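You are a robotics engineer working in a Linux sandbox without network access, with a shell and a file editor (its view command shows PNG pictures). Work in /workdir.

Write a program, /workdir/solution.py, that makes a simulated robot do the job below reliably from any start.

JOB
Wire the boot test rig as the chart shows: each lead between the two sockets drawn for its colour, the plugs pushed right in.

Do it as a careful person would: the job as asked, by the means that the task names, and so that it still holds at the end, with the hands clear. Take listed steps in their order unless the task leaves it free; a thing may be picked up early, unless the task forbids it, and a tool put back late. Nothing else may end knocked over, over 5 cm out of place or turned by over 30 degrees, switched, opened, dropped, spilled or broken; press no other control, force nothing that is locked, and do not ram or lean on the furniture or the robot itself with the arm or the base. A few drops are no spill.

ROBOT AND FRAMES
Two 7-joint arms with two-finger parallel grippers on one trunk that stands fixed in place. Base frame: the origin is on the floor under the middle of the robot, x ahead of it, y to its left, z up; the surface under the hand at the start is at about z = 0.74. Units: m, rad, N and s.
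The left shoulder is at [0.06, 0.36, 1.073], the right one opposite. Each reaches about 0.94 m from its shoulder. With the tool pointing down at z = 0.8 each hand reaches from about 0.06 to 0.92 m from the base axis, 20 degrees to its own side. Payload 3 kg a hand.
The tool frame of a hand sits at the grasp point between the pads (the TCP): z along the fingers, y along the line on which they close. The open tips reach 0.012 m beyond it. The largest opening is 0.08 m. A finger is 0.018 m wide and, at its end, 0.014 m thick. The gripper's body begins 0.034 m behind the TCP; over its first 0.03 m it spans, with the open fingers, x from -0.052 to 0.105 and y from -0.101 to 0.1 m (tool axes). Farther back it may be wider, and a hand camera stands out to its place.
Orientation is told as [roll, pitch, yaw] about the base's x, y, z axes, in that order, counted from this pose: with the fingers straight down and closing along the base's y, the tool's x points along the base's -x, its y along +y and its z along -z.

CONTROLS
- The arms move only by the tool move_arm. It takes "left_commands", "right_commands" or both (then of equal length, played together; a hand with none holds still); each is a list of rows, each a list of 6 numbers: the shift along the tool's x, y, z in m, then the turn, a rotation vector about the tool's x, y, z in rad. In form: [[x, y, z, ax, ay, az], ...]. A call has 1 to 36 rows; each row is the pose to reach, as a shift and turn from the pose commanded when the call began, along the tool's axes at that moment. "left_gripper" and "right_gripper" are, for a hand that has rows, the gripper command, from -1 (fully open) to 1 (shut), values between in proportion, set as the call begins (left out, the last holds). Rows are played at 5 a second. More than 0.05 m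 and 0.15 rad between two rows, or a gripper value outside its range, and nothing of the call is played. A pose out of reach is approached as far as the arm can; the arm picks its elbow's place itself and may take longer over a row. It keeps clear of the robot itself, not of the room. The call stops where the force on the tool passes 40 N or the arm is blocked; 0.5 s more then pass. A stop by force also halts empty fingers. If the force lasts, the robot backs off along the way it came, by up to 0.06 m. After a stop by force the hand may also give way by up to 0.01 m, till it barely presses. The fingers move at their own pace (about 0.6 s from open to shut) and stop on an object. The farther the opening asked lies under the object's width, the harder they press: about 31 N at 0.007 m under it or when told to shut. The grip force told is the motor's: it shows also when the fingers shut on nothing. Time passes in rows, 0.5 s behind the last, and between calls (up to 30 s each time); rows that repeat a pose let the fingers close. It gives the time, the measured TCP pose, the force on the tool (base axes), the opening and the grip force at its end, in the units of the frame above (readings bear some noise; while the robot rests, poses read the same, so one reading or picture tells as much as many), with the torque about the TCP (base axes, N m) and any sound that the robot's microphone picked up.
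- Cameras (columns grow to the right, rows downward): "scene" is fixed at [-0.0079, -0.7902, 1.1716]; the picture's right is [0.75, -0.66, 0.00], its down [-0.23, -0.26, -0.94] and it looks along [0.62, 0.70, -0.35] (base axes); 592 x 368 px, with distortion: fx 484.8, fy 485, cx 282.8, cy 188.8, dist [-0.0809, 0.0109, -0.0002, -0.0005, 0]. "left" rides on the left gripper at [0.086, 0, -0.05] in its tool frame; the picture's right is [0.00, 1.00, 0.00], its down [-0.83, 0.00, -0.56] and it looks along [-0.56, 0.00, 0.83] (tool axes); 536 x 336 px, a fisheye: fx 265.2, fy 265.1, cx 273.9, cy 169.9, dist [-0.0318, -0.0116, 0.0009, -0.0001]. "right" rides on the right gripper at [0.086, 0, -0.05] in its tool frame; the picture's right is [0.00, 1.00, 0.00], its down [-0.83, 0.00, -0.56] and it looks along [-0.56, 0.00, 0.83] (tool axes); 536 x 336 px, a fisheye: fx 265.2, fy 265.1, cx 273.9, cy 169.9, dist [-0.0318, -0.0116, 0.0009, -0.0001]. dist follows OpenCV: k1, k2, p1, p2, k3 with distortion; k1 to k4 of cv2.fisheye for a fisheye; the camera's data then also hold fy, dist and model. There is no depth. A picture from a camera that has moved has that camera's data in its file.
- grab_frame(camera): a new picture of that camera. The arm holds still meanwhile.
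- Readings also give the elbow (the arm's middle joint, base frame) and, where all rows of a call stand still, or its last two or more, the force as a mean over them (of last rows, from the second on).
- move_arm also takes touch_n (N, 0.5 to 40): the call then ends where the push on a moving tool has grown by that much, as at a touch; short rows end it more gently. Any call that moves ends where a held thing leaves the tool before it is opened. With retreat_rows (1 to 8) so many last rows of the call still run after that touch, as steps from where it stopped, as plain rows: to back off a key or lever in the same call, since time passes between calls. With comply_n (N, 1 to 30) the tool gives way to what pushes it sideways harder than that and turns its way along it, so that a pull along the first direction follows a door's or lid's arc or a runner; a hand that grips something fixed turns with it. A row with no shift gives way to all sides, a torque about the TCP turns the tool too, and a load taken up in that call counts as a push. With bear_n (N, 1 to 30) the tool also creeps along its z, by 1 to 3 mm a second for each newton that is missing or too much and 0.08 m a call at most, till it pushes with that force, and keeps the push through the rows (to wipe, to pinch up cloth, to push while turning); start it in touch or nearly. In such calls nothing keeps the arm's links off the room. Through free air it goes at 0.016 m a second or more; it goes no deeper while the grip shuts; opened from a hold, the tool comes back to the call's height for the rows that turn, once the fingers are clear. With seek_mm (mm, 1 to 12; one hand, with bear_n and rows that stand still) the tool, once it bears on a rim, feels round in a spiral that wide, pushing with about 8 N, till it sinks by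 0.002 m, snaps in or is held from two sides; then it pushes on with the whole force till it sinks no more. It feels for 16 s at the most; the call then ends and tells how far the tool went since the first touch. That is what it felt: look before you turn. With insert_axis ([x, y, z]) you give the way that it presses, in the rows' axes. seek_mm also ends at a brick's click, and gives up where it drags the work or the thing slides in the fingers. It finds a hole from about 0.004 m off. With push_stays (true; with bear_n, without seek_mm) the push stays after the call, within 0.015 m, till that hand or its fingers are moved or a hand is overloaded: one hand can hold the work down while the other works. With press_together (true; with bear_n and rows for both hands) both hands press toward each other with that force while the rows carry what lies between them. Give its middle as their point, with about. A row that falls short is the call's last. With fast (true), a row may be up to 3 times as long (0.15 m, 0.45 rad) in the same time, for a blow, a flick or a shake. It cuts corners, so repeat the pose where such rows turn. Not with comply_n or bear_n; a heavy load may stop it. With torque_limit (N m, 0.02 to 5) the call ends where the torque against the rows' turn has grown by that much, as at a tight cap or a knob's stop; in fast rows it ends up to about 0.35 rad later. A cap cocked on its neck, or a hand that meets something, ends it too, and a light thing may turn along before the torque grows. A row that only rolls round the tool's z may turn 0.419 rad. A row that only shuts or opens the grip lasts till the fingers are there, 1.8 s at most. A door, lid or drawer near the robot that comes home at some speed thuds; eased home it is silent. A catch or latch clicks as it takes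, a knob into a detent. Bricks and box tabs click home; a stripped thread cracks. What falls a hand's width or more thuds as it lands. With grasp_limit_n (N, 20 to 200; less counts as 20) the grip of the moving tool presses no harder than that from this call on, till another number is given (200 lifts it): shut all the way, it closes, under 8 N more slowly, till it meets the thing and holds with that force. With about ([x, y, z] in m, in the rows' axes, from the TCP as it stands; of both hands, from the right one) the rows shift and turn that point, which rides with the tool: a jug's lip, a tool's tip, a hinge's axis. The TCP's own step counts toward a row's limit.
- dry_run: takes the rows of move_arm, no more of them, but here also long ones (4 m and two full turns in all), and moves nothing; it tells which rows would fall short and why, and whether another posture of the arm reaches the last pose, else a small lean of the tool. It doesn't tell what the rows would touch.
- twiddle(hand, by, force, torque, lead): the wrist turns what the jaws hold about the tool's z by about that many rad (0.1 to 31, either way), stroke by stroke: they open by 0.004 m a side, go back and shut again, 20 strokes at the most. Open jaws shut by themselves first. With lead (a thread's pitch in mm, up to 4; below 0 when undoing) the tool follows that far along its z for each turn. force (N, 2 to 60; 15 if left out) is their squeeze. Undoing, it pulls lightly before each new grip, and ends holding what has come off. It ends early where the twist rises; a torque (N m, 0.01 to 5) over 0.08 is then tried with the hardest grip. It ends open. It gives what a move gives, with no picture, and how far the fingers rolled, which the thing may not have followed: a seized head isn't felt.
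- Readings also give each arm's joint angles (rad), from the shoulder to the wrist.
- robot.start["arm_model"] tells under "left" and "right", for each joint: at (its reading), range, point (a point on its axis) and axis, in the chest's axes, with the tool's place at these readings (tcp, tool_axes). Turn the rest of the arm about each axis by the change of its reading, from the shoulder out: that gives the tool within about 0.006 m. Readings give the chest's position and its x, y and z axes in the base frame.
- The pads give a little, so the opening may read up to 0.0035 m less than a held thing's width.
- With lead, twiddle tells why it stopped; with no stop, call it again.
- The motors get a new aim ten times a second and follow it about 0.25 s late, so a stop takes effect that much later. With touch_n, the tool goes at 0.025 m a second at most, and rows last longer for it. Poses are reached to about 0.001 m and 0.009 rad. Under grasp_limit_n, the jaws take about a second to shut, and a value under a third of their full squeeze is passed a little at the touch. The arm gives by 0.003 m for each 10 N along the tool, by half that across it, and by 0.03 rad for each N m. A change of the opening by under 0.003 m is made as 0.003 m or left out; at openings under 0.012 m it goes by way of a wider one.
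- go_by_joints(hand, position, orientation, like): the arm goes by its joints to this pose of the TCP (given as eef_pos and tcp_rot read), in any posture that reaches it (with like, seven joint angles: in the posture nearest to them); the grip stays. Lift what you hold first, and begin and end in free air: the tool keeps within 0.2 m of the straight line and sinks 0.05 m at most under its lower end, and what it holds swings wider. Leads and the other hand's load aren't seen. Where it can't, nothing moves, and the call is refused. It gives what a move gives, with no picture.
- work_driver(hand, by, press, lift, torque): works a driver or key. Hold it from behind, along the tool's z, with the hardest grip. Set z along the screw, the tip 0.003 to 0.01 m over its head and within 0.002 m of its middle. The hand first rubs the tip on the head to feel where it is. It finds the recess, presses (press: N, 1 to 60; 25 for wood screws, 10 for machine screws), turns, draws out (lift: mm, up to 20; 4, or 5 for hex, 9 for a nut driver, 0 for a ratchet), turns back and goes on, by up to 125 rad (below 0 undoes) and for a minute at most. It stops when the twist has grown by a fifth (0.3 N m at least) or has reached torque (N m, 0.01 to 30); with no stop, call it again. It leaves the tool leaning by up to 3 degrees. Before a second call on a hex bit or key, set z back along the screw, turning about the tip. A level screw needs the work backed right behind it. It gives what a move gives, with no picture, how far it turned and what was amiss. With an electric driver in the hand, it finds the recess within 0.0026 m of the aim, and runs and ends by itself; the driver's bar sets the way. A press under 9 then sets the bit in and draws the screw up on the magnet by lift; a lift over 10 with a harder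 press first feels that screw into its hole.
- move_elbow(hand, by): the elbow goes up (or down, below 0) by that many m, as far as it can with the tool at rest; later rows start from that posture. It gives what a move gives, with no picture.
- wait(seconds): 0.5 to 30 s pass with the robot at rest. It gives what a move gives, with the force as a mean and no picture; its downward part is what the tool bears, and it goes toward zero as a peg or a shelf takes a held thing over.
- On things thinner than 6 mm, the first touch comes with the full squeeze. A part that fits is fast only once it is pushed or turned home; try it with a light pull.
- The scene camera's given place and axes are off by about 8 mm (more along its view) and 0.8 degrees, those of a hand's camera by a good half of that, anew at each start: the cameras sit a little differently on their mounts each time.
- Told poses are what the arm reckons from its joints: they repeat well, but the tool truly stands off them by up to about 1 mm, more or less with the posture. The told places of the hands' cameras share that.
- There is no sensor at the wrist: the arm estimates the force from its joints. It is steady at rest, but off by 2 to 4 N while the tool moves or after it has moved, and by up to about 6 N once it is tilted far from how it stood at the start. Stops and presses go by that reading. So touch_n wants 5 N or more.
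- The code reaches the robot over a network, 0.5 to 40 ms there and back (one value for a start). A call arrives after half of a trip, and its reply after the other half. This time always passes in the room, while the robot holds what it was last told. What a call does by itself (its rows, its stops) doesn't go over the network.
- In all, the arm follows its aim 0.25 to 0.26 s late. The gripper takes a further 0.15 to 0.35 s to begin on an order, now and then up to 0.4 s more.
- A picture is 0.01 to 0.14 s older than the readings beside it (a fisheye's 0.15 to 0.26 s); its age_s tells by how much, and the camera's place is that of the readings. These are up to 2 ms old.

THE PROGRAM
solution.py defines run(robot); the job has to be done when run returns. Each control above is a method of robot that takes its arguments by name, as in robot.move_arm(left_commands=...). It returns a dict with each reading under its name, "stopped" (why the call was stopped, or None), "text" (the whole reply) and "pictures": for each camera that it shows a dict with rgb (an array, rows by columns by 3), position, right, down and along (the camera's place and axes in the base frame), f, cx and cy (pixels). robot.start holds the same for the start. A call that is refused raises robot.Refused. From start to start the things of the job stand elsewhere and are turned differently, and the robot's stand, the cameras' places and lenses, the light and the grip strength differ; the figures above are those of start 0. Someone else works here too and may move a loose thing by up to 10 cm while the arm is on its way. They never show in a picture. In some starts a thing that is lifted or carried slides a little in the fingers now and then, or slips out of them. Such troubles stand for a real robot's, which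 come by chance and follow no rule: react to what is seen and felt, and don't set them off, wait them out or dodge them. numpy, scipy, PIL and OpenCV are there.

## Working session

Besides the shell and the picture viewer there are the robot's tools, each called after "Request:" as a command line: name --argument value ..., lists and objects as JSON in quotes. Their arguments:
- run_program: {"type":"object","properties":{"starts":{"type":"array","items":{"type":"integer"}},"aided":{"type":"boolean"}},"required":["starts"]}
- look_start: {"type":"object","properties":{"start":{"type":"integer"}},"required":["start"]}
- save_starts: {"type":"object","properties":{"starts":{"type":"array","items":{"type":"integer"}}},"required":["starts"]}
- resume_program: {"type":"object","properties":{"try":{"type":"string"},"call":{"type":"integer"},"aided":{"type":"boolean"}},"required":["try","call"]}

Start 0 reads:
time: 0.0
left_eef_pos: [0.5614, 0.109, 1.0295]
left_tcp_rot: [0.0, 0.0, 0.0]
left_wrist_force: [0.0, 0.0, 0.0]
left_torque: [0.0, 0.0, 0.0]
left_gripper_width: 0.08
left_gripper_force: 0.1
left_joint angles: [0.368, 0.08, 0.098, 2.08, -0.009, 0.981, 0.471]
left_elbow: [0.157, 0.314, 1.381]
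right_eef_pos: [0.4747, -0.2656, 1.1105]
right_tcp_rot: [0.0, 0.0, 0.0]
right_wrist_force: [0.0, 0.0, 0.0]
right_torque: [0.0, 0.0, 0.0]
right_gripper_width: 0.08
right_gripper_force: 0.1
right_joint angles: [0.101, -0.403, 0.11, 2.384, 0.047, 1.159, 0.183]
right_elbow: [0.011, -0.356, 1.3959]
chest position: [-0.0, 0.0, 1.0731]
chest axes: [[1.0, 0.0, 0.0], [0.0, 1.0, 0.0], [0.0, 0.0, 1.0]]
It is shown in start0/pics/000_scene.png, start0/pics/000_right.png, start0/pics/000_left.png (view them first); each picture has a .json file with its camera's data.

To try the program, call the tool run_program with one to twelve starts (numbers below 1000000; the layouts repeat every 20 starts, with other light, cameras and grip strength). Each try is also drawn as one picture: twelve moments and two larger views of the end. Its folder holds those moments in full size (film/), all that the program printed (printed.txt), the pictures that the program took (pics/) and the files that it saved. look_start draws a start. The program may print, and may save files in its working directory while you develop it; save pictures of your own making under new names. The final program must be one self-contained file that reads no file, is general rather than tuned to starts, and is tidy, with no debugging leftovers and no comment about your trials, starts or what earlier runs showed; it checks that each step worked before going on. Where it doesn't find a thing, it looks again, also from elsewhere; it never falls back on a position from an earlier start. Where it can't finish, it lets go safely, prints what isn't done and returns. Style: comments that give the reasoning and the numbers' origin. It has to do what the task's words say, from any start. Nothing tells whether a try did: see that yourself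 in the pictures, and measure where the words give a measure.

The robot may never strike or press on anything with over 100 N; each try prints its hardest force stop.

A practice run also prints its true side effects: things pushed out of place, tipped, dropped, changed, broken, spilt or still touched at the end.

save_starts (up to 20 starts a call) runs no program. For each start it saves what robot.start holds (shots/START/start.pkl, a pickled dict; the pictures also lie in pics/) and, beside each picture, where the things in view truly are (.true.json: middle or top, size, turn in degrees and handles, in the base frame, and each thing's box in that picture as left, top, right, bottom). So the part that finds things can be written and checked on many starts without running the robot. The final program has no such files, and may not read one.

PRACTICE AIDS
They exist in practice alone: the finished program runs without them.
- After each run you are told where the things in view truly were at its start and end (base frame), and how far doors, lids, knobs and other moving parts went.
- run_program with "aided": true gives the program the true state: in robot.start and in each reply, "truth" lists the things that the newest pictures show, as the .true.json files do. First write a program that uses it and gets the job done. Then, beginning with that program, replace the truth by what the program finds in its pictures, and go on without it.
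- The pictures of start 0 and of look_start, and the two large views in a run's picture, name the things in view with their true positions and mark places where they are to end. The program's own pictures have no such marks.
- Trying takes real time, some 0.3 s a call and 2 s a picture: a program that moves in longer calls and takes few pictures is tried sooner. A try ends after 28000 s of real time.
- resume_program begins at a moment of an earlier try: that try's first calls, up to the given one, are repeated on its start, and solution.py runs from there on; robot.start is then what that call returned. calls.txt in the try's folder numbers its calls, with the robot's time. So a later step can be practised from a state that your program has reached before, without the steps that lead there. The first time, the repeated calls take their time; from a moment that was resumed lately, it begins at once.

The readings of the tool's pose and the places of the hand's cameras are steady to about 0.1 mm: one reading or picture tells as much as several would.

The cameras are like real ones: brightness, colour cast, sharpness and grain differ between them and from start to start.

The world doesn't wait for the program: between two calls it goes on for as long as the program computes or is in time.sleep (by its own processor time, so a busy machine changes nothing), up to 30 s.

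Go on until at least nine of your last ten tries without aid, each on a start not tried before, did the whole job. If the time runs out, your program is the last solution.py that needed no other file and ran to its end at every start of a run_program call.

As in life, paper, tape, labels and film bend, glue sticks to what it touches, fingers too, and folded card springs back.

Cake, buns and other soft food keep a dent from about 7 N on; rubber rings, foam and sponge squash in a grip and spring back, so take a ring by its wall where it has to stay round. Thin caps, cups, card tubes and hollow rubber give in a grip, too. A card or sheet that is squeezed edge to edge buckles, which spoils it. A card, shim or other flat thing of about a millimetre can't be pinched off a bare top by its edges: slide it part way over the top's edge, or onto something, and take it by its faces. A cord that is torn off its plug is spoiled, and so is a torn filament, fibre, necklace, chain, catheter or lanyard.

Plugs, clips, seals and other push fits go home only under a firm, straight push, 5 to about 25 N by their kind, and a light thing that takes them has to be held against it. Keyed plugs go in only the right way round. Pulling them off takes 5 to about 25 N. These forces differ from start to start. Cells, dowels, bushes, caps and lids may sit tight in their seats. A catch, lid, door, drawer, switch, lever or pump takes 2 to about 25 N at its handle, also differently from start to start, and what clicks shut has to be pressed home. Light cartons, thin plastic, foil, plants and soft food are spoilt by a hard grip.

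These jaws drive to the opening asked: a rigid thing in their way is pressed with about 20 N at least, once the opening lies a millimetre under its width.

```bash
cd /workdir; ls -laR . | head -50; cat start0/pics/*.json; nproc; free -g; python3 -c "import cv2, scipy, numpy; print(cv2.__version__, scipy.__version__, numpy.__version__)"
```

```text
.:
total 16
drwxr-xr-x  4 agent agent 4096 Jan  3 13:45 .
drwxr-xr-x 22 root  root  4096 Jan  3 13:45 ..
drwxr-xr-x  2 agent agent 4096 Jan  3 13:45 pics
drwxr-xr-x  3 agent agent 4096 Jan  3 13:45 start0

./pics:
total 8
drwxr-xr-x 2 agent agent 4096 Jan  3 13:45 .
drwxr-xr-x 4 agent agent 4096 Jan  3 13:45 ..

./start0:
total 12
drwxr-xr-x 3 agent agent 4096 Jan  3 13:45 .
drwxr-xr-x 4 agent agent 4096 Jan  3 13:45 ..
drwxr-xr-x 2 agent agent 4096 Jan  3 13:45 pics

./start0/pics:
total 856
drwxr-xr-x 2 agent agent   4096 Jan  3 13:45 .
drwxr-xr-x 3 agent agent   4096 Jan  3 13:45 ..
-rw-r--r-- 1 agent agent    270 Jan  1  1970 000_left.json
-rw-r--r-- 1 agent agent 247691 Jan  1  1970 000_left.png
-rw-r--r-- 1 agent agent    275 Jan  1  1970 000_right.json
-rw-r--r-- 1 agent agent 264830 Jan  1  1970 000_right.png
-rw-r--r-- 1 agent agent    276 Jan  1  1970 000_scene.json
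-rw-r--r-- 1 agent agent 337507 Jan  1  1970 000_scene.png
{"position": [0.4753, 0.1088, 1.0803], "right": [-0.0002, 1.0, -0.0001], "down": [0.8271, 0.0002, 0.5621], "along": [0.5621, 0.0, -0.8271], "f": 265.2, "cx": 273.9, "cy": 169.9, "fy": 265.1, "dist": [-0.0318, -0.0116, 0.0009, -0.0001], "model": "fisheye", "age_s": 0.19}{"position": [0.3886, -0.2659, 1.1611], "right": [-0.0005, 1.0, -0.0001], "down": [0.8273, 0.0005, 0.5618], "along": [0.5618, 0.0002, -0.8273], "f": 265.2, "cx": 273.9, "cy": 169.9, "fy": 265.1, "dist": [-0.0318, -0.0116, 0.0009, -0.0001], "model": "fisheye", "age_s": 0.176}{"position": [-0.0079, -0.7902, 1.1716], "right": [0.7513, -0.66, 0.0], "down": [-0.2303, -0.2622, -0.9371], "along": [0.6185, 0.704, -0.349], "f": 484.8, "cx": 282.8, "cy": 188.8, "fy": 485.0, "dist": [-0.0809, 0.0109, -0.0002, -0.0005, 0], "model": "radial", "age_s": 0.051}2
               total        used        free      shared  buff/cache   available
Mem:               3           0           3           0           0           3
Swap:              0           0           0
4.12.0 1.16.1 2.3.5
```

View /workdir/start0/pics/000_scene.png

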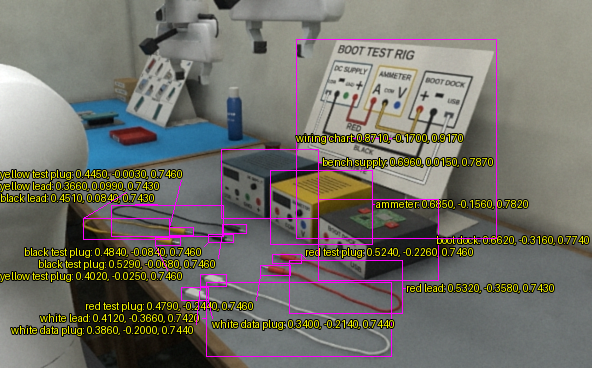

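View /workdir/start0/pics/000_left.png

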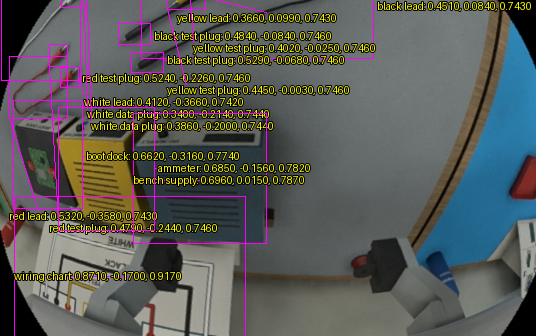

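View /workdir/start0/pics/000_right.png

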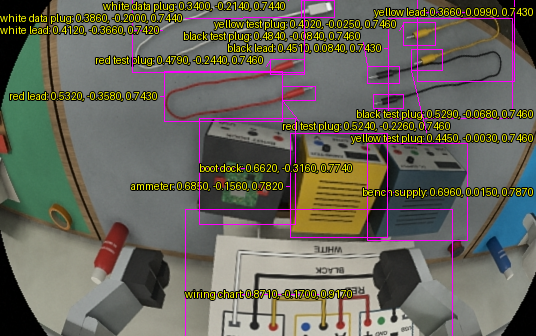

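Request:
save_starts --starts '[0,1,2,3,4,5,6,7,8,9,10,11,12,13,14,15,16,17,18,19]'

```text
shots/0: start.pkl, pics/000_scene.true.json, pics/000_right.true.json, pics/000_left.true.json
shots/1: start.pkl, pics/000_scene.true.json, pics/000_right.true.json, pics/000_left.true.json
shots/2: start.pkl, pics/000_scene.true.json, pics/000_right.true.json, pics/000_left.true.json
shots/3: start.pkl, pics/000_scene.true.json, pics/000_right.true.json, pics/000_left.true.json
shots/4: start.pkl, pics/000_scene.true.json, pics/000_right.true.json, pics/000_left.true.json
shots/5: start.pkl, pics/000_scene.true.json, pics/000_right.true.json, pics/000_left.true.json
shots/6: start.pkl, pics/000_scene.true.json, pics/000_right.true.json, pics/000_left.true.json
shots/7: start.pkl, pics/000_scene.true.json, pics/000_right.true.json, pics/000_left.true.json
shots/8: start.pkl, pics/000_scene.true.json, pics/000_right.true.json, pics/000_left.true.json
shots/9: start.pkl, pics/000_scene.true.json, pics/000_right.true.json, pics/000_left.true.json
shots/10: start.pkl, pics/000_scene.true.json, pics/000_right.true.json, pics/000_left.true.json
shots/11: start.pkl, pics/000_scene.true.json, pics/000_right.true.json, pics/000_left.true.json
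shots/12: start.pkl, pics/000_scene.true.json, pics/000_right.true.json, pics/000_left.true.json
shots/13: start.pkl, pics/000_scene.true.json, pics/000_right.true.json, pics/000_left.true.json
shots/14: start.pkl, pics/000_scene.true.json, pics/000_right.true.json, pics/000_left.true.json
shots/15: start.pkl, pics/000_scene.true.json, pics/000_right.true.json, pics/000_left.true.json
shots/16: start.pkl, pics/000_scene.true.json, pics/000_right.true.json, pics/000_left.true.json
shots/17: start.pkl, pics/000_scene.true.json, pics/000_right.true.json, pics/000_left.true.json
shots/18: start.pkl, pics/000_scene.true.json, pics/000_right.true.json, pics/000_left.true.json
shots/19: start.pkl, pics/000_scene.true.json, pics/000_right.true.json, pics/000_left.true.json
```

```bash
cd /workdir; ls -R shots/0; cat shots/0/pics/000_scene.true.json; echo; python3 -c "
import pickle
d=pickle.load(open('shots/0/start.pkl','rb'))
for k,v in d.items():
    if k=='pictures':
        for c,p in v.items(): print(c,{a:(b if a!='rgb' else b.shape) for a,b in p.items()})
    else: print(k,v)
"
```

```text
shots/0:
pics
start.pkl

shots/0/pics:
000_left.json
000_left.png
000_left.true.json
000_right.json
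000_right.png
000_right.true.json
000_scene.json
000_scene.png
000_scene.true.json
{"time_s": 0.0, "things": [{"name": "black lead", "centre": [0.451, 0.084, 0.743], "corners": [[0.521, -0.044, 0.746], [0.429, 0.207, 0.742], [0.391, 0.2, 0.742], [0.476, -0.06, 0.746]], "top_z": 0.747, "box": [111, 205, 223, 236]}, {"name": "black test plug", "centre": [0.484, -0.084, 0.746], "size": [0.012, 0.012, 0.055], "yaw": 19.0, "tilt": 90, "foot_top_z": [0.74, 0.752], "box": [208, 234, 233, 242]}, {"name": "black test plug", "centre": [0.529, -0.068, 0.746], "size": [0.012, 0.012, 0.055], "yaw": 19.0, "tilt": 90, "foot_top_z": [0.74, 0.752], "box": [222, 224, 246, 233]}, {"name": "red lead", "centre": [0.532, -0.358, 0.743], "corners": [[0.563, -0.437, 0.742], [0.533, -0.25, 0.746], [0.489, -0.268, 0.746], [0.524, -0.445, 0.742]], "top_z": 0.747, "box": [289, 260, 402, 313]}, {"name": "red test plug", "centre": [0.479, -0.244, 0.746], "size": [0.012, 0.012, 0.055], "yaw": 22.0, "tilt": 90, "foot_top_z": [0.74, 0.752], "box": [260, 265, 290, 275]}, {"name": "red test plug", "centre": [0.524, -0.226, 0.746], "size": [0.012, 0.012, 0.055], "yaw": 22.0, "tilt": 90, "foot_top_z": [0.74, 0.752], "box": [272, 254, 301, 263]}, {"name": "yellow lead", "centre": [0.366, 0.099, 0.743], "corners": [[0.433, 0.019, 0.746], [0.341, 0.186, 0.742], [0.314, 0.168, 0.741], [0.39, -0.002, 0.746]], "top_z": 0.747, "box": [83, 218, 169, 239]}, {"name": "yellow test plug", "centre": [0.402, -0.025, 0.746], "size": [0.012, 0.012, 0.055], "yaw": 27.0, "tilt": 90, "foot_top_z": [0.74, 0.752], "box": [155, 237, 180, 245]}, {"name": "yellow test plug", "centre": [0.445, -0.003, 0.746], "size": [0.012, 0.012, 0.055], "yaw": 27.0, "tilt": 90, "foot_top_z": [0.74, 0.752], "box": [169, 227, 193, 235]}, {"name":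 "white lead", "centre": [0.412, -0.366, 0.742], "corners": [[0.467, -0.483, 0.742], [0.392, -0.22, 0.744], [0.346, -0.235, 0.744], [0.438, -0.493, 0.742]], "top_z": 0.745, "box": [206, 282, 391, 356]}, {"name": "white data plug", "centre": [0.34, -0.214, 0.744], "size": [0.016, 0.008, 0.047], "yaw": 17.0, "tilt": 90, "foot_top_z": [0.74, 0.748], "box": [181, 287, 208, 300]}, {"name": "white data plug", "centre": [0.386, -0.2, 0.744], "size": [0.016, 0.008, 0.047], "yaw": 17.0, "tilt": 90, "foot_top_z": [0.74, 0.748], "box": [200, 274, 226, 286]}, {"name": "bench supply", "centre": [0.696, 0.015, 0.787], "size": [0.16, 0.16, 0.095], "yaw": -91.0, "tilt": 0, "foot_top_z": [0.74, 0.835], "box": [221, 149, 318, 218]}, {"name": "ammeter", "centre": [0.685, -0.156, 0.782], "size": [0.135, 0.16, 0.085], "yaw": -96.0, "tilt": 0, "foot_top_z": [0.74, 0.825], "box": [270, 170, 372, 244]}, {"name": "boot dock", "centre": [0.662, -0.316, 0.774], "size": [0.14, 0.16, 0.068], "yaw": -102.0, "tilt": 0, "foot_top_z": [0.74, 0.808], "box": [318, 199, 438, 280]}, {"name": "wiring chart", "centre": [0.871, -0.17, 0.917], "size": [0.42, 0.16, 0.353], "yaw": -95.0, "tilt": 0, "foot_top_z": [0.74, 1.093], "box": [296, 39, 496, 238]}]}
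stopped None
text time: 0.0
left_eef_pos: [0.5614, 0.109, 1.0295]
left_tcp_rot: [0.0, 0.0, 0.0]
left_wrist_force: [0.0, 0.0, 0.0]
left_torque: [0.0, 0.0, 0.0]
left_gripper_width: 0.08
left_gripper_force: 0.1
left_joint angles: [0.368, 0.08, 0.098, 2.08, -0.009, 0.981, 0.471]
left_elbow: [0.157, 0.314, 1.381]
right_eef_pos: [0.4747, -0.2656, 1.1105]
right_tcp_rot: [0.0, 0.0, 0.0]
right_wrist_force: [0.0, 0.0, 0.0]
right_torque: [0.0, 0.0, 0.0]
right_gripper_width: 0.08
right_gripper_force: 0.1
right_joint angles: [0.101, -0.403, 0.11, 2.384, 0.047, 1.159, 0.183]
right_elbow: [0.011, -0.356, 1.3959]
chest position: [-0.0, 0.0, 1.0731]
chest axes: [[1.0, 0.0, 0.0], [0.0, 1.0, 0.0], [0.0, 0.0, 1.0]]
time 0.0
left_eef_pos [0.5614, 0.109, 1.0295]
left_tcp_rot [0.0, 0.0, 0.0]
left_wrist_force [0.0, 0.0, 0.0]
left_torque [0.0, 0.0, 0.0]
left_gripper_width 0.08
left_gripper_force 0.1
left_joint angles [0.368, 0.08, 0.098, 2.08, -0.009, 0.981, 0.471]
left_elbow [0.157, 0.314, 1.381]
right_eef_pos [0.4747, -0.2656, 1.1105]
right_tcp_rot [0.0, 0.0, 0.0]
right_wrist_force [0.0, 0.0, 0.0]
right_torque [0.0, 0.0, 0.0]
right_gripper_width 0.08
right_gripper_force 0.1
right_joint angles [0.101, -0.403, 0.11, 2.384, 0.047, 1.159, 0.183]
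right_elbow [0.011, -0.356, 1.3959]
chest position [-0.0, 0.0, 1.0731]
chest axes [[1.0, 0.0, 0.0], [0.0, 1.0, 0.0], [0.0, 0.0, 1.0]]
scene {'position': array([-0.0079, -0.7902,  1.1716]), 'right': array([ 0.7513, -0.66  ,  0.    ]), 'down': array([-0.2303, -0.2622, -0.9371]), 'along': array([ 0.6185,  0.704 , -0.349 ]), 'f': 484.8, 'cx': 282.8, 'cy': 188.8, 'fy': 485.0, 'dist': array([-0.0809,  0.0109, -0.0002, -0.0005,  0.    ]), 'model': 'radial', 'age_s': 0.051, 'rgb': (368, 592, 3)}
right {'position': array([ 0.3886, -0.2659,  1.1611]), 'right': array([-5.e-04,  1.e+00, -1.e-04]), 'down': array([8.273e-01, 5.000e-04, 5.618e-01]), 'along': array([ 5.618e-01,  2.000e-04, -8.273e-01]), 'f': 265.2, 'cx': 273.9, 'cy': 169.9, 'fy': 265.1, 'dist': array([-0.0318, -0.0116,  0.0009, -0.0001]), 'model': 'fisheye', 'age_s': 0.176, 'rgb': (336, 536, 3)}
left {'position': array([0.4753, 0.1088, 1.0803]), 'right': array([-2.e-04,  1.e+00, -1.e-04]), 'down': array([8.271e-01, 2.000e-04, 5.621e-01]), 'along': array([ 0.5621,  0.    , -0.8271]), 'f': 265.2, 'cx': 273.9, 'cy': 169.9, 'fy': 265.1, 'dist': array([-0.0318, -0.0116,  0.0009, -0.0001]), 'model': 'fisheye', 'age_s': 0.19, 'rgb': (336, 536, 3)}
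arm_model {'left': {'at': [0.36861, 0.08029, 0.09739, 2.08026, -0.00942, 0.98122, 0.47089], 'range': [[-2.86234, 2.86234], [-1.72788, 1.72788], [-2.86234, 2.86234], [0.10472, 3.03687], [-2.86234, 2.86234], [-0.57596, 3.12414], [-3.64774, 2.07694]], 'point': [[0.06, 0.36, 0.0], [0.06, 0.36, 0.0], [0.0837, 0.3509, 0.315], [0.1571, 0.3139, 0.3084], [0.4828, 0.149, 0.1635], [0.4828, 0.149, 0.1635], [0.5613, 0.109, 0.0565]], 'axis': [[0.0, 0.0, -1.0], [0.3603, 0.9329, 0.0], [-0.0749, 0.0289, -0.9968], [0.449, 0.8935, -0.0078], [-0.7408, 0.3771, 0.5558], [0.4536, 0.8912, 0.0], [-0.0002, 0.0001, 1.0]], 'slides': [False, False, False, False, False, False, False], 'tcp': [0.5613, 0.109, -0.0435], 'tool_axes': [[-1.0, 0.0, -0.0002], [0.0, 1.0, -0.0001], [0.0002, -0.0001, -1.0]]}, 'right': {'at': [0.10158, -0.40352, 0.1103, 2.38464, 0.04695, 1.1589, 0.18361], 'range': [[-2.86234, 2.86234], [-1.72788, 1.72788], [-2.86234, 2.86234], [0.10472, 3.03687], [-2.86234, 2.86234], [-0.57596, 3.12414], [-3.64774, 2.07694]], 'point': [[0.06, -0.36, 0.0], [0.06, -0.36, 0.0], [-0.0634, -0.3726, 0.2906], [0.0107, -0.3559, 0.3228], [0.3883, -0.2816, 0.2445], [0.3883, -0.2816, 0.2445], [0.4748, -0.2655, 0.1375]], 'axis': [[0.0, 0.0, 1.0], [-0.1013, 0.9949, 0.0], [-0.3906, -0.0398, 0.9197], [-0.2015, 0.9785, -0.0433], [0.9008, 0.1678, -0.4006], [-0.1832, 0.9831, -0.0002], [-0.0002, -0.0002, -1.0]], 'slides': [False, False, False, False, False, False, False], 'tcp': [0.4748, -0.2655, 0.0375], 'tool_axes': [[-1.0, -0.0006, 0.0002], [-0.0006, 1.0, -0.0002], [-0.0002, -0.0002, -1.0]]}}
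```

```bash
cd /workdir; mkdir -p dev v; cat > dev/mont.py <<'E'
import pickle,sys,cv2,numpy as np
cam=sys.argv[1]; ids=list(map(int,sys.argv[3:]))
ims=[]
for i in ids:
    d=pickle.load(open(f'shots/{i}/start.pkl','rb'))
    im=d[cam]['rgb'][:,:,::-1].copy()
    im=cv2.resize(im,None,fx=1.5,fy=1.5,interpolation=cv2.INTER_CUBIC)
    cv2.putText(im,str(i),(5,25),0,0.9,(0,255,255),2)
    ims.append(im)
while len(ims)%2: ims.append(ims[0]*0)
cv2.imwrite(sys.argv[2],np.vstack([np.hstack(ims[i:i+2]) for i in range(0,len(ims),2)]))
E
python3 dev/mont.py scene v/a.png 0 1 2 3 4 5; python3 dev/mont.py scene v/b.png 6 7 8 9 10 11;python3 dev/mont.py scene v/c.png 12 13 14 15 16 17; python3 dev/mont.py scene v/d.png 18 19
python3 - <<'E'
import json,pickle
for i in range(20):
    d=pickle.load(open(f'shots/{i}/start.pkl','rb'))
    T={}
    for c in ['scene','left','right']:
        for t in json.load(open(f'shots/{i}/pics/000_{c}.true.json'))['things']:
            T[(t['name'],tuple(t['centre']))]=t
    print(i,d['left_eef_pos'],d['right_eef_pos'],d['left_tcp_rot'],d['chest position'],d['scene']['position'])
    for (n,c),t in T.items():
        if 'lead' in n: continue
        print('   ',n,c,t.get('size'),t.get('yaw'),t.get('tilt'))
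E
```

```text
Traceback (most recent call last):
  File "/workdir/dev/mont.py", line 6, in <module>
    im=d[cam]['rgb'][:,:,::-1].copy()
       ~^^^^^
KeyError: 'scene'
Traceback (most recent call last):
  File "/workdir/dev/mont.py", line 6, in <module>
    im=d[cam]['rgb'][:,:,::-1].copy()
       ~^^^^^
KeyError: 'scene'
Traceback (most recent call last):
  File "/workdir/dev/mont.py", line 6, in <module>
    im=d[cam]['rgb'][:,:,::-1].copy()
       ~^^^^^
KeyError: 'scene'
Traceback (most recent call last):
  File "/workdir/dev/mont.py", line 6, in <module>
    im=d[cam]['rgb'][:,:,::-1].copy()
       ~^^^^^
KeyError: 'scene'
Traceback (most recent call last):
  File "<stdin>", line 8, in <module>
KeyError: 'scene'
```

View /workdir/v/a.png

```text
The path /workdir/v/a.png does not exist. Please provide a valid path.
```

```bash
cd /workdir; sed -i "s/d\[cam\]/d['pictures'][cam]/" dev/mont.py
python3 dev/mont.py scene v/a.png 0 1 2 3 4 5; python3 dev/mont.py scene v/b.png 6 7 8 9 10 11;python3 dev/mont.py scene v/c.png 12 13 14 15 16 17; python3 dev/mont.py scene v/d.png 18 19
python3 - <<'E'
import json,pickle
for i in range(20):
    d=pickle.load(open(f'shots/{i}/start.pkl','rb'))
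    T={}
    for c in ['scene','left','right']:
        for t in json.load(open(f'shots/{i}/pics/000_{c}.true.json'))['things']:
            T[(t['name'],tuple(t['centre']))]=t
    print(i,d['left_eef_pos'],d['right_eef_pos'],d['left_tcp_rot'],d['chest position'],d['pictures']['scene']['position'])
    s=''
    for (n,c),t in T.items():
        if 'lead' in n: continue
        if 'plug' in n: s+=f" {n[0]}{c[:2]}{t['yaw']:.0f}"
        else: print('   ',n,c,t.get('size'),t.get('yaw'))
    print('   ',s)
E
```

```text
0 [0.5614, 0.109, 1.0295] [0.4747, -0.2656, 1.1105] [0.0, 0.0, 0.0] [-0.0, 0.0, 1.0731] [-0.0079 -0.7902  1.1716]
    bench supply (0.696, 0.015, 0.787) [0.16, 0.16, 0.095] -91.0
    ammeter (0.685, -0.156, 0.782) [0.135, 0.16, 0.085] -96.0
    boot dock (0.662, -0.316, 0.774) [0.14, 0.16, 0.068] -102.0
    wiring chart (0.871, -0.17, 0.917) [0.42, 0.16, 0.353] -95.0
     b(0.484, -0.084)19 b(0.529, -0.068)19 r(0.479, -0.244)22 r(0.524, -0.226)22 y(0.402, -0.025)27 y(0.445, -0.003)27 w(0.34, -0.214)17 w(0.386, -0.2)17
1 [0.5767, 0.195, 1.1208] [0.5004, -0.2668, 1.0298] [0.0, 0.0, 0.0] [0.0001, 0.0003, 1.0729] [0.0426 0.5803 1.2315]
    boot dock (0.754, -0.209, 0.774) [0.14, 0.16, 0.068] -98.0
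    bench supply (0.754, 0.133, 0.787) [0.16, 0.16, 0.095] -91.0
    ammeter (0.776, -0.04, 0.782) [0.135, 0.16, 0.085] -89.0
     b(0.582, 0.038)-6 b(0.63, 0.033)-6 r(0.533, -0.145)4 r(0.581, -0.142)4 y(0.471, 0.088)-13 y(0.518, 0.078)-13 w(0.441, -0.096)27 w(0.484, -0.074)27
2 [0.4788, 0.0775, 1.0466] [0.5615, -0.3938, 1.0313] [0.0, 0.0, 0.0] [0.0003, -0.0002, 1.073] [0.3222 0.6794 1.1401]
    boot dock (0.693, -0.298, 0.774) [0.14, 0.16, 0.068] -96.0
    bench supply (0.709, 0.042, 0.787) [0.16, 0.16, 0.095] -85.0
    ammeter (0.72, -0.14, 0.782) [0.135, 0.16, 0.085] -97.0
    wiring chart (0.913, -0.204, 0.917) [0.42, 0.16, 0.353] -100.0
     b(0.502, 0.008)11 b(0.549, 0.017)11 r(0.517, -0.145)6 r(0.565, -0.14)6 y(0.4, -0.138)12 y(0.447, -0.128)12 w(0.402, -0.238)5 w(0.45, -0.233)5
3 [0.6348, 0.2763, 1.0789] [0.6085, -0.2828, 1.0669] [0.0, 0.0, 0.0] [-0.0001, -0.0001, 1.0731] [0.412  0.7902 1.1971]
    bench supply (0.808, 0.157, 0.787) [0.16, 0.16, 0.095] -88.0
    boot dock (0.803, -0.182, 0.774) [0.14, 0.16, 0.068] -95.0
    ammeter (0.813, -0.015, 0.782) [0.135, 0.16, 0.085] -87.0
     b(0.615, 0.059)27 b(0.658, 0.081)27 r(0.579, -0.064)-14 r(0.625, -0.075)-14 y(0.524, 0.149)-11 y(0.571, 0.139)-11 w(0.479, -0.04)-16 w(0.525, -0.053)-16
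4 [0.5623, 0.2237, 1.0288] [0.6331, -0.2506, 1.0889] [0.0, 0.0, 0.0] [-0.0001, 0.0001, 1.073] [0.0556 0.7387 1.2055]
    bench supply (0.666, 0.14, 0.787) [0.16, 0.16, 0.095] -88.0
    boot dock (0.632, -0.225, 0.774) [0.14, 0.16, 0.068] -108.0
    ammeter (0.65, -0.046, 0.782) [0.135, 0.16, 0.085] -96.0
    wiring chart (0.888, -0.08, 0.917) [0.42, 0.16, 0.353] -102.0
     b(0.461, 0.151)-12 b(0.507, 0.141)-12 r(0.481, -0.044)33 r(0.521, -0.017)33 y(0.39, 0.035)3 y(0.438, 0.038)3 w(0.358, -0.079)16 w(0.404, -0.066)16
5 [0.4906, 0.2812, 1.0739] [0.5836, -0.26, 1.0689] [0.0, 0.0, 0.0] [0.0001, -0.0002, 1.0729] [ 0.3813 -0.8351  1.0673]
    boot dock (0.79, -0.152, 0.774) [0.14, 0.16, 0.068] -84.0
    bench supply (0.74, 0.183, 0.787) [0.16, 0.16, 0.095] -79.0
    ammeter (0.771, 0.004, 0.782) [0.135, 0.16, 0.085] -86.0
     b(0.567, 0.068)8 b(0.614, 0.075)8 r(0.588, -0.108)-1 r(0.636, -0.108)-1 y(0.474, 0.098)-1 y(0.522, 0.097)-1 w(0.49, -0.155)14 w(0.537, -0.143)14
6 [0.5969, 0.264, 1.0951] [0.4702, -0.2481, 1.0566] [0.0, 0.0, 0.0] [0.0001, -0.0001, 1.073] [0.3084 0.7726 1.1519]
    boot dock (0.661, -0.236, 0.774) [0.14, 0.16, 0.068] -98.0
    bench supply (0.694, 0.103, 0.787) [0.16, 0.16, 0.095] -87.0
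    ammeter (0.704, -0.067, 0.782) [0.135, 0.16, 0.085] -87.0
     b(0.508, 0.084)28 b(0.556, 0.092)33 r(0.489, -0.087)-6 r(0.537, -0.092)-6 y(0.361, 0.086)0 y(0.408, 0.076)-1 w(0.372, -0.195)3 w(0.42, -0.193)3
7 [0.6468, 0.2491, 1.1017] [0.4778, -0.2185, 1.0187] [0.0, 0.0, 0.0] [0.0001, -0.0, 1.073] [ 0.2091 -0.7989  1.2329]
    boot dock (0.741, -0.288, 0.774) [0.14, 0.16, 0.068] -99.0
    bench supply (0.783, 0.043, 0.787) [0.16, 0.16, 0.095] -95.0
    ammeter (0.796, -0.124, 0.782) [0.135, 0.16, 0.085] -93.0
     b(0.586, -0.019)7 b(0.635, -0.014)6 r(0.592, -0.135)7 r(0.64, -0.129)7 y(0.474, 0.047)-30 y(0.514, 0.027)-30 w(0.475, -0.149)-3 w(0.523, -0.151)-3
8 [0.4887, 0.3355, 1.1053] [0.6681, -0.1392, 1.0534] [0.0, 0.0, 0.0] [0.0, -0.0001, 1.0728] [ 0.3182 -0.7146  1.2569]
    boot dock (0.708, -0.099, 0.774) [0.14, 0.16, 0.068] -87.0
    ammeter (0.695, 0.061, 0.782) [0.135, 0.16, 0.085] -86.0
    wiring chart (0.925, 0.079, 0.917) [0.42, 0.16, 0.353] -87.0
    bench supply (0.704, 0.233, 0.787) [0.16, 0.16, 0.095] -88.0
     b(0.51, 0.198)19 b(0.555, 0.213)19 r(0.496, 0.077)-6 r(0.544, 0.072)-6 y(0.365, 0.132)2 y(0.413, 0.134)2 w(0.394, -0.068)-13 w(0.441, -0.079)-13
9 [0.4935, 0.1813, 1.0856] [0.5616, -0.2954, 1.0512] [0.0, 0.002, 0.002] [0.0, -0.0, 1.0729] [0.2466 0.7939 1.1024]
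    boot dock (0.771, -0.203, 0.774) [0.14, 0.16, 0.068] -90.0
    bench supply (0.75, 0.139, 0.787) [0.16, 0.16, 0.095] -84.0
    ammeter (0.762, -0.041, 0.782) [0.135, 0.16, 0.085] -91.0
     b(0.545, 0.102)-1 b(0.593, 0.101)0 r(0.538, -0.028)-31 r(0.584, -0.034)-30 y(0.438, -0.017)-17 y(0.484, -0.031)-17 w(0.448, -0.124)26 w(0.485, -0.117)19
10 [0.613, 0.1468, 1.0388] [0.5568, -0.3582, 1.0447] [0.0, 0.0, 0.0] [0.0002, -0.0, 1.0731] [-0.0257  0.9477  1.4079]
    bench supply (0.648, 0.051, 0.787) [0.16, 0.16, 0.095] -81.0
    boot dock (0.661, -0.3, 0.774) [0.14, 0.16, 0.068] -99.0
    ammeter (0.679, -0.131, 0.782) [0.135, 0.16, 0.085] -94.0
    wiring chart (0.872, -0.183, 0.917) [0.42, 0.16, 0.353] -91.0
     b(0.441, 0.037)-1 b(0.489, 0.031)-5 r(0.506, -0.193)30 r(0.547, -0.169)30 y(0.371, -0.045)-21 y(0.414, -0.065)-23 w(0.328, -0.137)-10 w(0.375, -0.146)-10
11 [0.4617, 0.3097, 1.0762] [0.614, -0.1711, 1.0283] [0.0, 0.002, 0.0] [0.0, -0.0001, 1.073] [-0.5017 -2.2093  2.0311]
    boot dock (0.728, -0.167, 0.774) [0.14, 0.16, 0.068] -105.0
    ammeter (0.758, -0.002, 0.782) [0.135, 0.16, 0.085] -95.0
    wiring chart (0.944, 0.023, 0.917) [0.42, 0.16, 0.353] -94.0
    bench supply (0.765, 0.168, 0.787) [0.16, 0.16, 0.095] -90.0
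     b(0.536, 0.098)2 b(0.58, 0.112)12 r(0.536, -0.095)-23 r(0.579, -0.106)-21 y(0.427, 0.145)-13 y(0.474, 0.132)-14 w(0.419, -0.061)12 w(0.466, -0.051)10
12 [0.5017, 0.1846, 1.0465] [0.5833, -0.2931, 1.1086] [0.0, 0.002, 0.0] [0.0, 0.0001, 1.0732] [ 0.3879 -0.7718  1.2591]
    bench supply (0.782, 0.149, 0.787) [0.16, 0.16, 0.095] -86.0
    boot dock (0.789, -0.192, 0.774) [0.14, 0.16, 0.068] -90.0
    ammeter (0.764, -0.035, 0.782) [0.135, 0.16, 0.085] -92.0
     b(0.582, 0.119)26 b(0.625, 0.14)26 r(0.54, -0.073)27 r(0.582, -0.051)27 y(0.475, -0.008)7 y(0.523, -0.003)7 w(0.449, -0.133)-26 w(0.491, -0.155)-28
13 [0.4074, 0.0523, 1.0945] [0.4387, -0.3271, 1.1246] [0.0, 0.0, 0.0] [-0.0, 0.0, 1.0729] [0.361  0.642  1.1357]
    boot dock (0.679, -0.321, 0.774) [0.14, 0.16, 0.068] -100.0
     b(0.543, -0.022)-34 b(0.583, -0.049)-34 r(0.516, -0.166)2 r(0.564, -0.164)2 y(0.449, -0.067)-26 y(0.492, -0.088)-26 w(0.44, -0.263)-10 w(0.487, -0.271)-10
14 [0.5346, 0.2315, 1.0887] [0.5465, -0.2742, 1.0788] [0.0, 0.0, 0.002] [0.0001, -0.0, 1.0732] [ 0.0417 -1.1083  1.2213]
    boot dock (0.744, -0.247, 0.774) [0.14, 0.16, 0.068] -95.0
    bench supply (0.763, 0.078, 0.787) [0.16, 0.16, 0.095] -96.0
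    ammeter (0.763, -0.088, 0.782) [0.135, 0.16, 0.085] -94.0
     b(0.539, 0.078)28 b(0.589, 0.085)21 r(0.452, -0.083)-5 r(0.5, -0.087)-5 y(0.444, 0.077)3 y(0.469, 0.086)2 w(0.445, -0.178)-27 w(0.487, -0.201)-27
15 [0.4578, 0.2362, 1.022] [0.6133, -0.2721, 1.0699] [0.0, 0.0, 0.0] [-0.0, 0.0001, 1.073] [ 0.0391 -0.6224  1.2253]
    boot dock (0.759, -0.167, 0.774) [0.14, 0.16, 0.068] -89.0
    bench supply (0.74, 0.186, 0.787) [0.16, 0.16, 0.095] -76.0
    ammeter (0.759, -0.003, 0.782) [0.135, 0.16, 0.085] -86.0
     b(0.51, 0.114)-5 b(0.558, 0.11)-5 r(0.551, -0.017)3 r(0.599, -0.015)3 y(0.427, 0.035)34 y(0.466, 0.062)34 w(0.448, -0.057)-9 w(0.495, -0.065)-9
16 [0.6024, 0.1226, 1.0465] [0.5154, -0.3192, 1.1061] [-0.002, -0.002, 0.0] [-0.0002, 0.0001, 1.0731] [ 0.1553 -0.7808  1.1914]
    bench supply (0.783, 0.066, 0.787) [0.16, 0.16, 0.095] -86.0
    ammeter (0.817, -0.102, 0.782) [0.135, 0.16, 0.085] -90.0
    boot dock (0.803, -0.259, 0.774) [0.14, 0.16, 0.068] -88.0
     b(0.567, 0.057)-16 b(0.613, 0.044)-16 r(0.535, -0.142)14 r(0.581, -0.13)14 y(0.47, -0.037)18 y(0.516, -0.022)18 w(0.509, -0.228)11 w(0.557, -0.219)11
17 [0.6459, 0.2115, 1.0237] [0.5369, -0.3082, 1.1023] [0.0, 0.0, -0.002] [-0.0001, 0.0, 1.0732] [ 0.1069 -0.8318  1.105 ]
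    bench supply (0.654, 0.088, 0.787) [0.16, 0.16, 0.095] -87.0
    boot dock (0.642, -0.255, 0.774) [0.14, 0.16, 0.068] -94.0
    ammeter (0.676, -0.091, 0.782) [0.135, 0.16, 0.085] -89.0
    wire spool (0.903, 0.412, 0.755) [0.055, 0.055, 0.03] -88.0
     b(0.458, -0.065)20 b(0.503, -0.048)20 r(0.509, -0.132)0 r(0.557, -0.131)0 y(0.382, 0.037)-12 y(0.429, 0.027)-12 w(0.342, -0.14)-17 w(0.388, -0.154)-17
18 [0.6299, 0.2815, 1.0583] [0.4764, -0.2495, 1.0359] [0.0, 0.0, 0.0] [0.0002, -0.0001, 1.0731] [ 0.0966 -0.7958  1.099 ]
    boot dock (0.673, -0.241, 0.774) [0.14, 0.16, 0.068] -97.0
    bench supply (0.706, 0.092, 0.787) [0.16, 0.16, 0.095] -92.0
    ammeter (0.697, -0.074, 0.782) [0.135, 0.16, 0.085] -90.0
     b(0.478, -0.044)19 b(0.525, -0.033)20 r(0.481, -0.174)-16 r(0.527, -0.187)-16 y(0.39, 0.05)18 y(0.432, 0.069)23 w(0.374, -0.127)-25 w(0.418, -0.147)-24
19 [0.6044, 0.2476, 1.0869] [0.6054, -0.211, 1.0389] [0.0, 0.0, 0.0] [-0.0001, 0.0001, 1.0731] [0.0677 0.5801 1.2339]
    boot dock (0.801, -0.202, 0.774) [0.14, 0.16, 0.068] -94.0
    bench supply (0.803, 0.143, 0.787) [0.16, 0.16, 0.095] -85.0
    ammeter (0.811, -0.031, 0.782) [0.135, 0.16, 0.085] -92.0
    wiring chart (1.005, -0.09, 0.917) [0.42, 0.16, 0.353] -94.0
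     b(0.587, 0.044)-32 b(0.628, 0.019)-32 r(0.577, -0.14)12 r(0.624, -0.13)12 y(0.483, -0.037)-1 y(0.531, -0.038)-1 w(0.46, -0.106)-12 w(0.507, -0.116)-12
```

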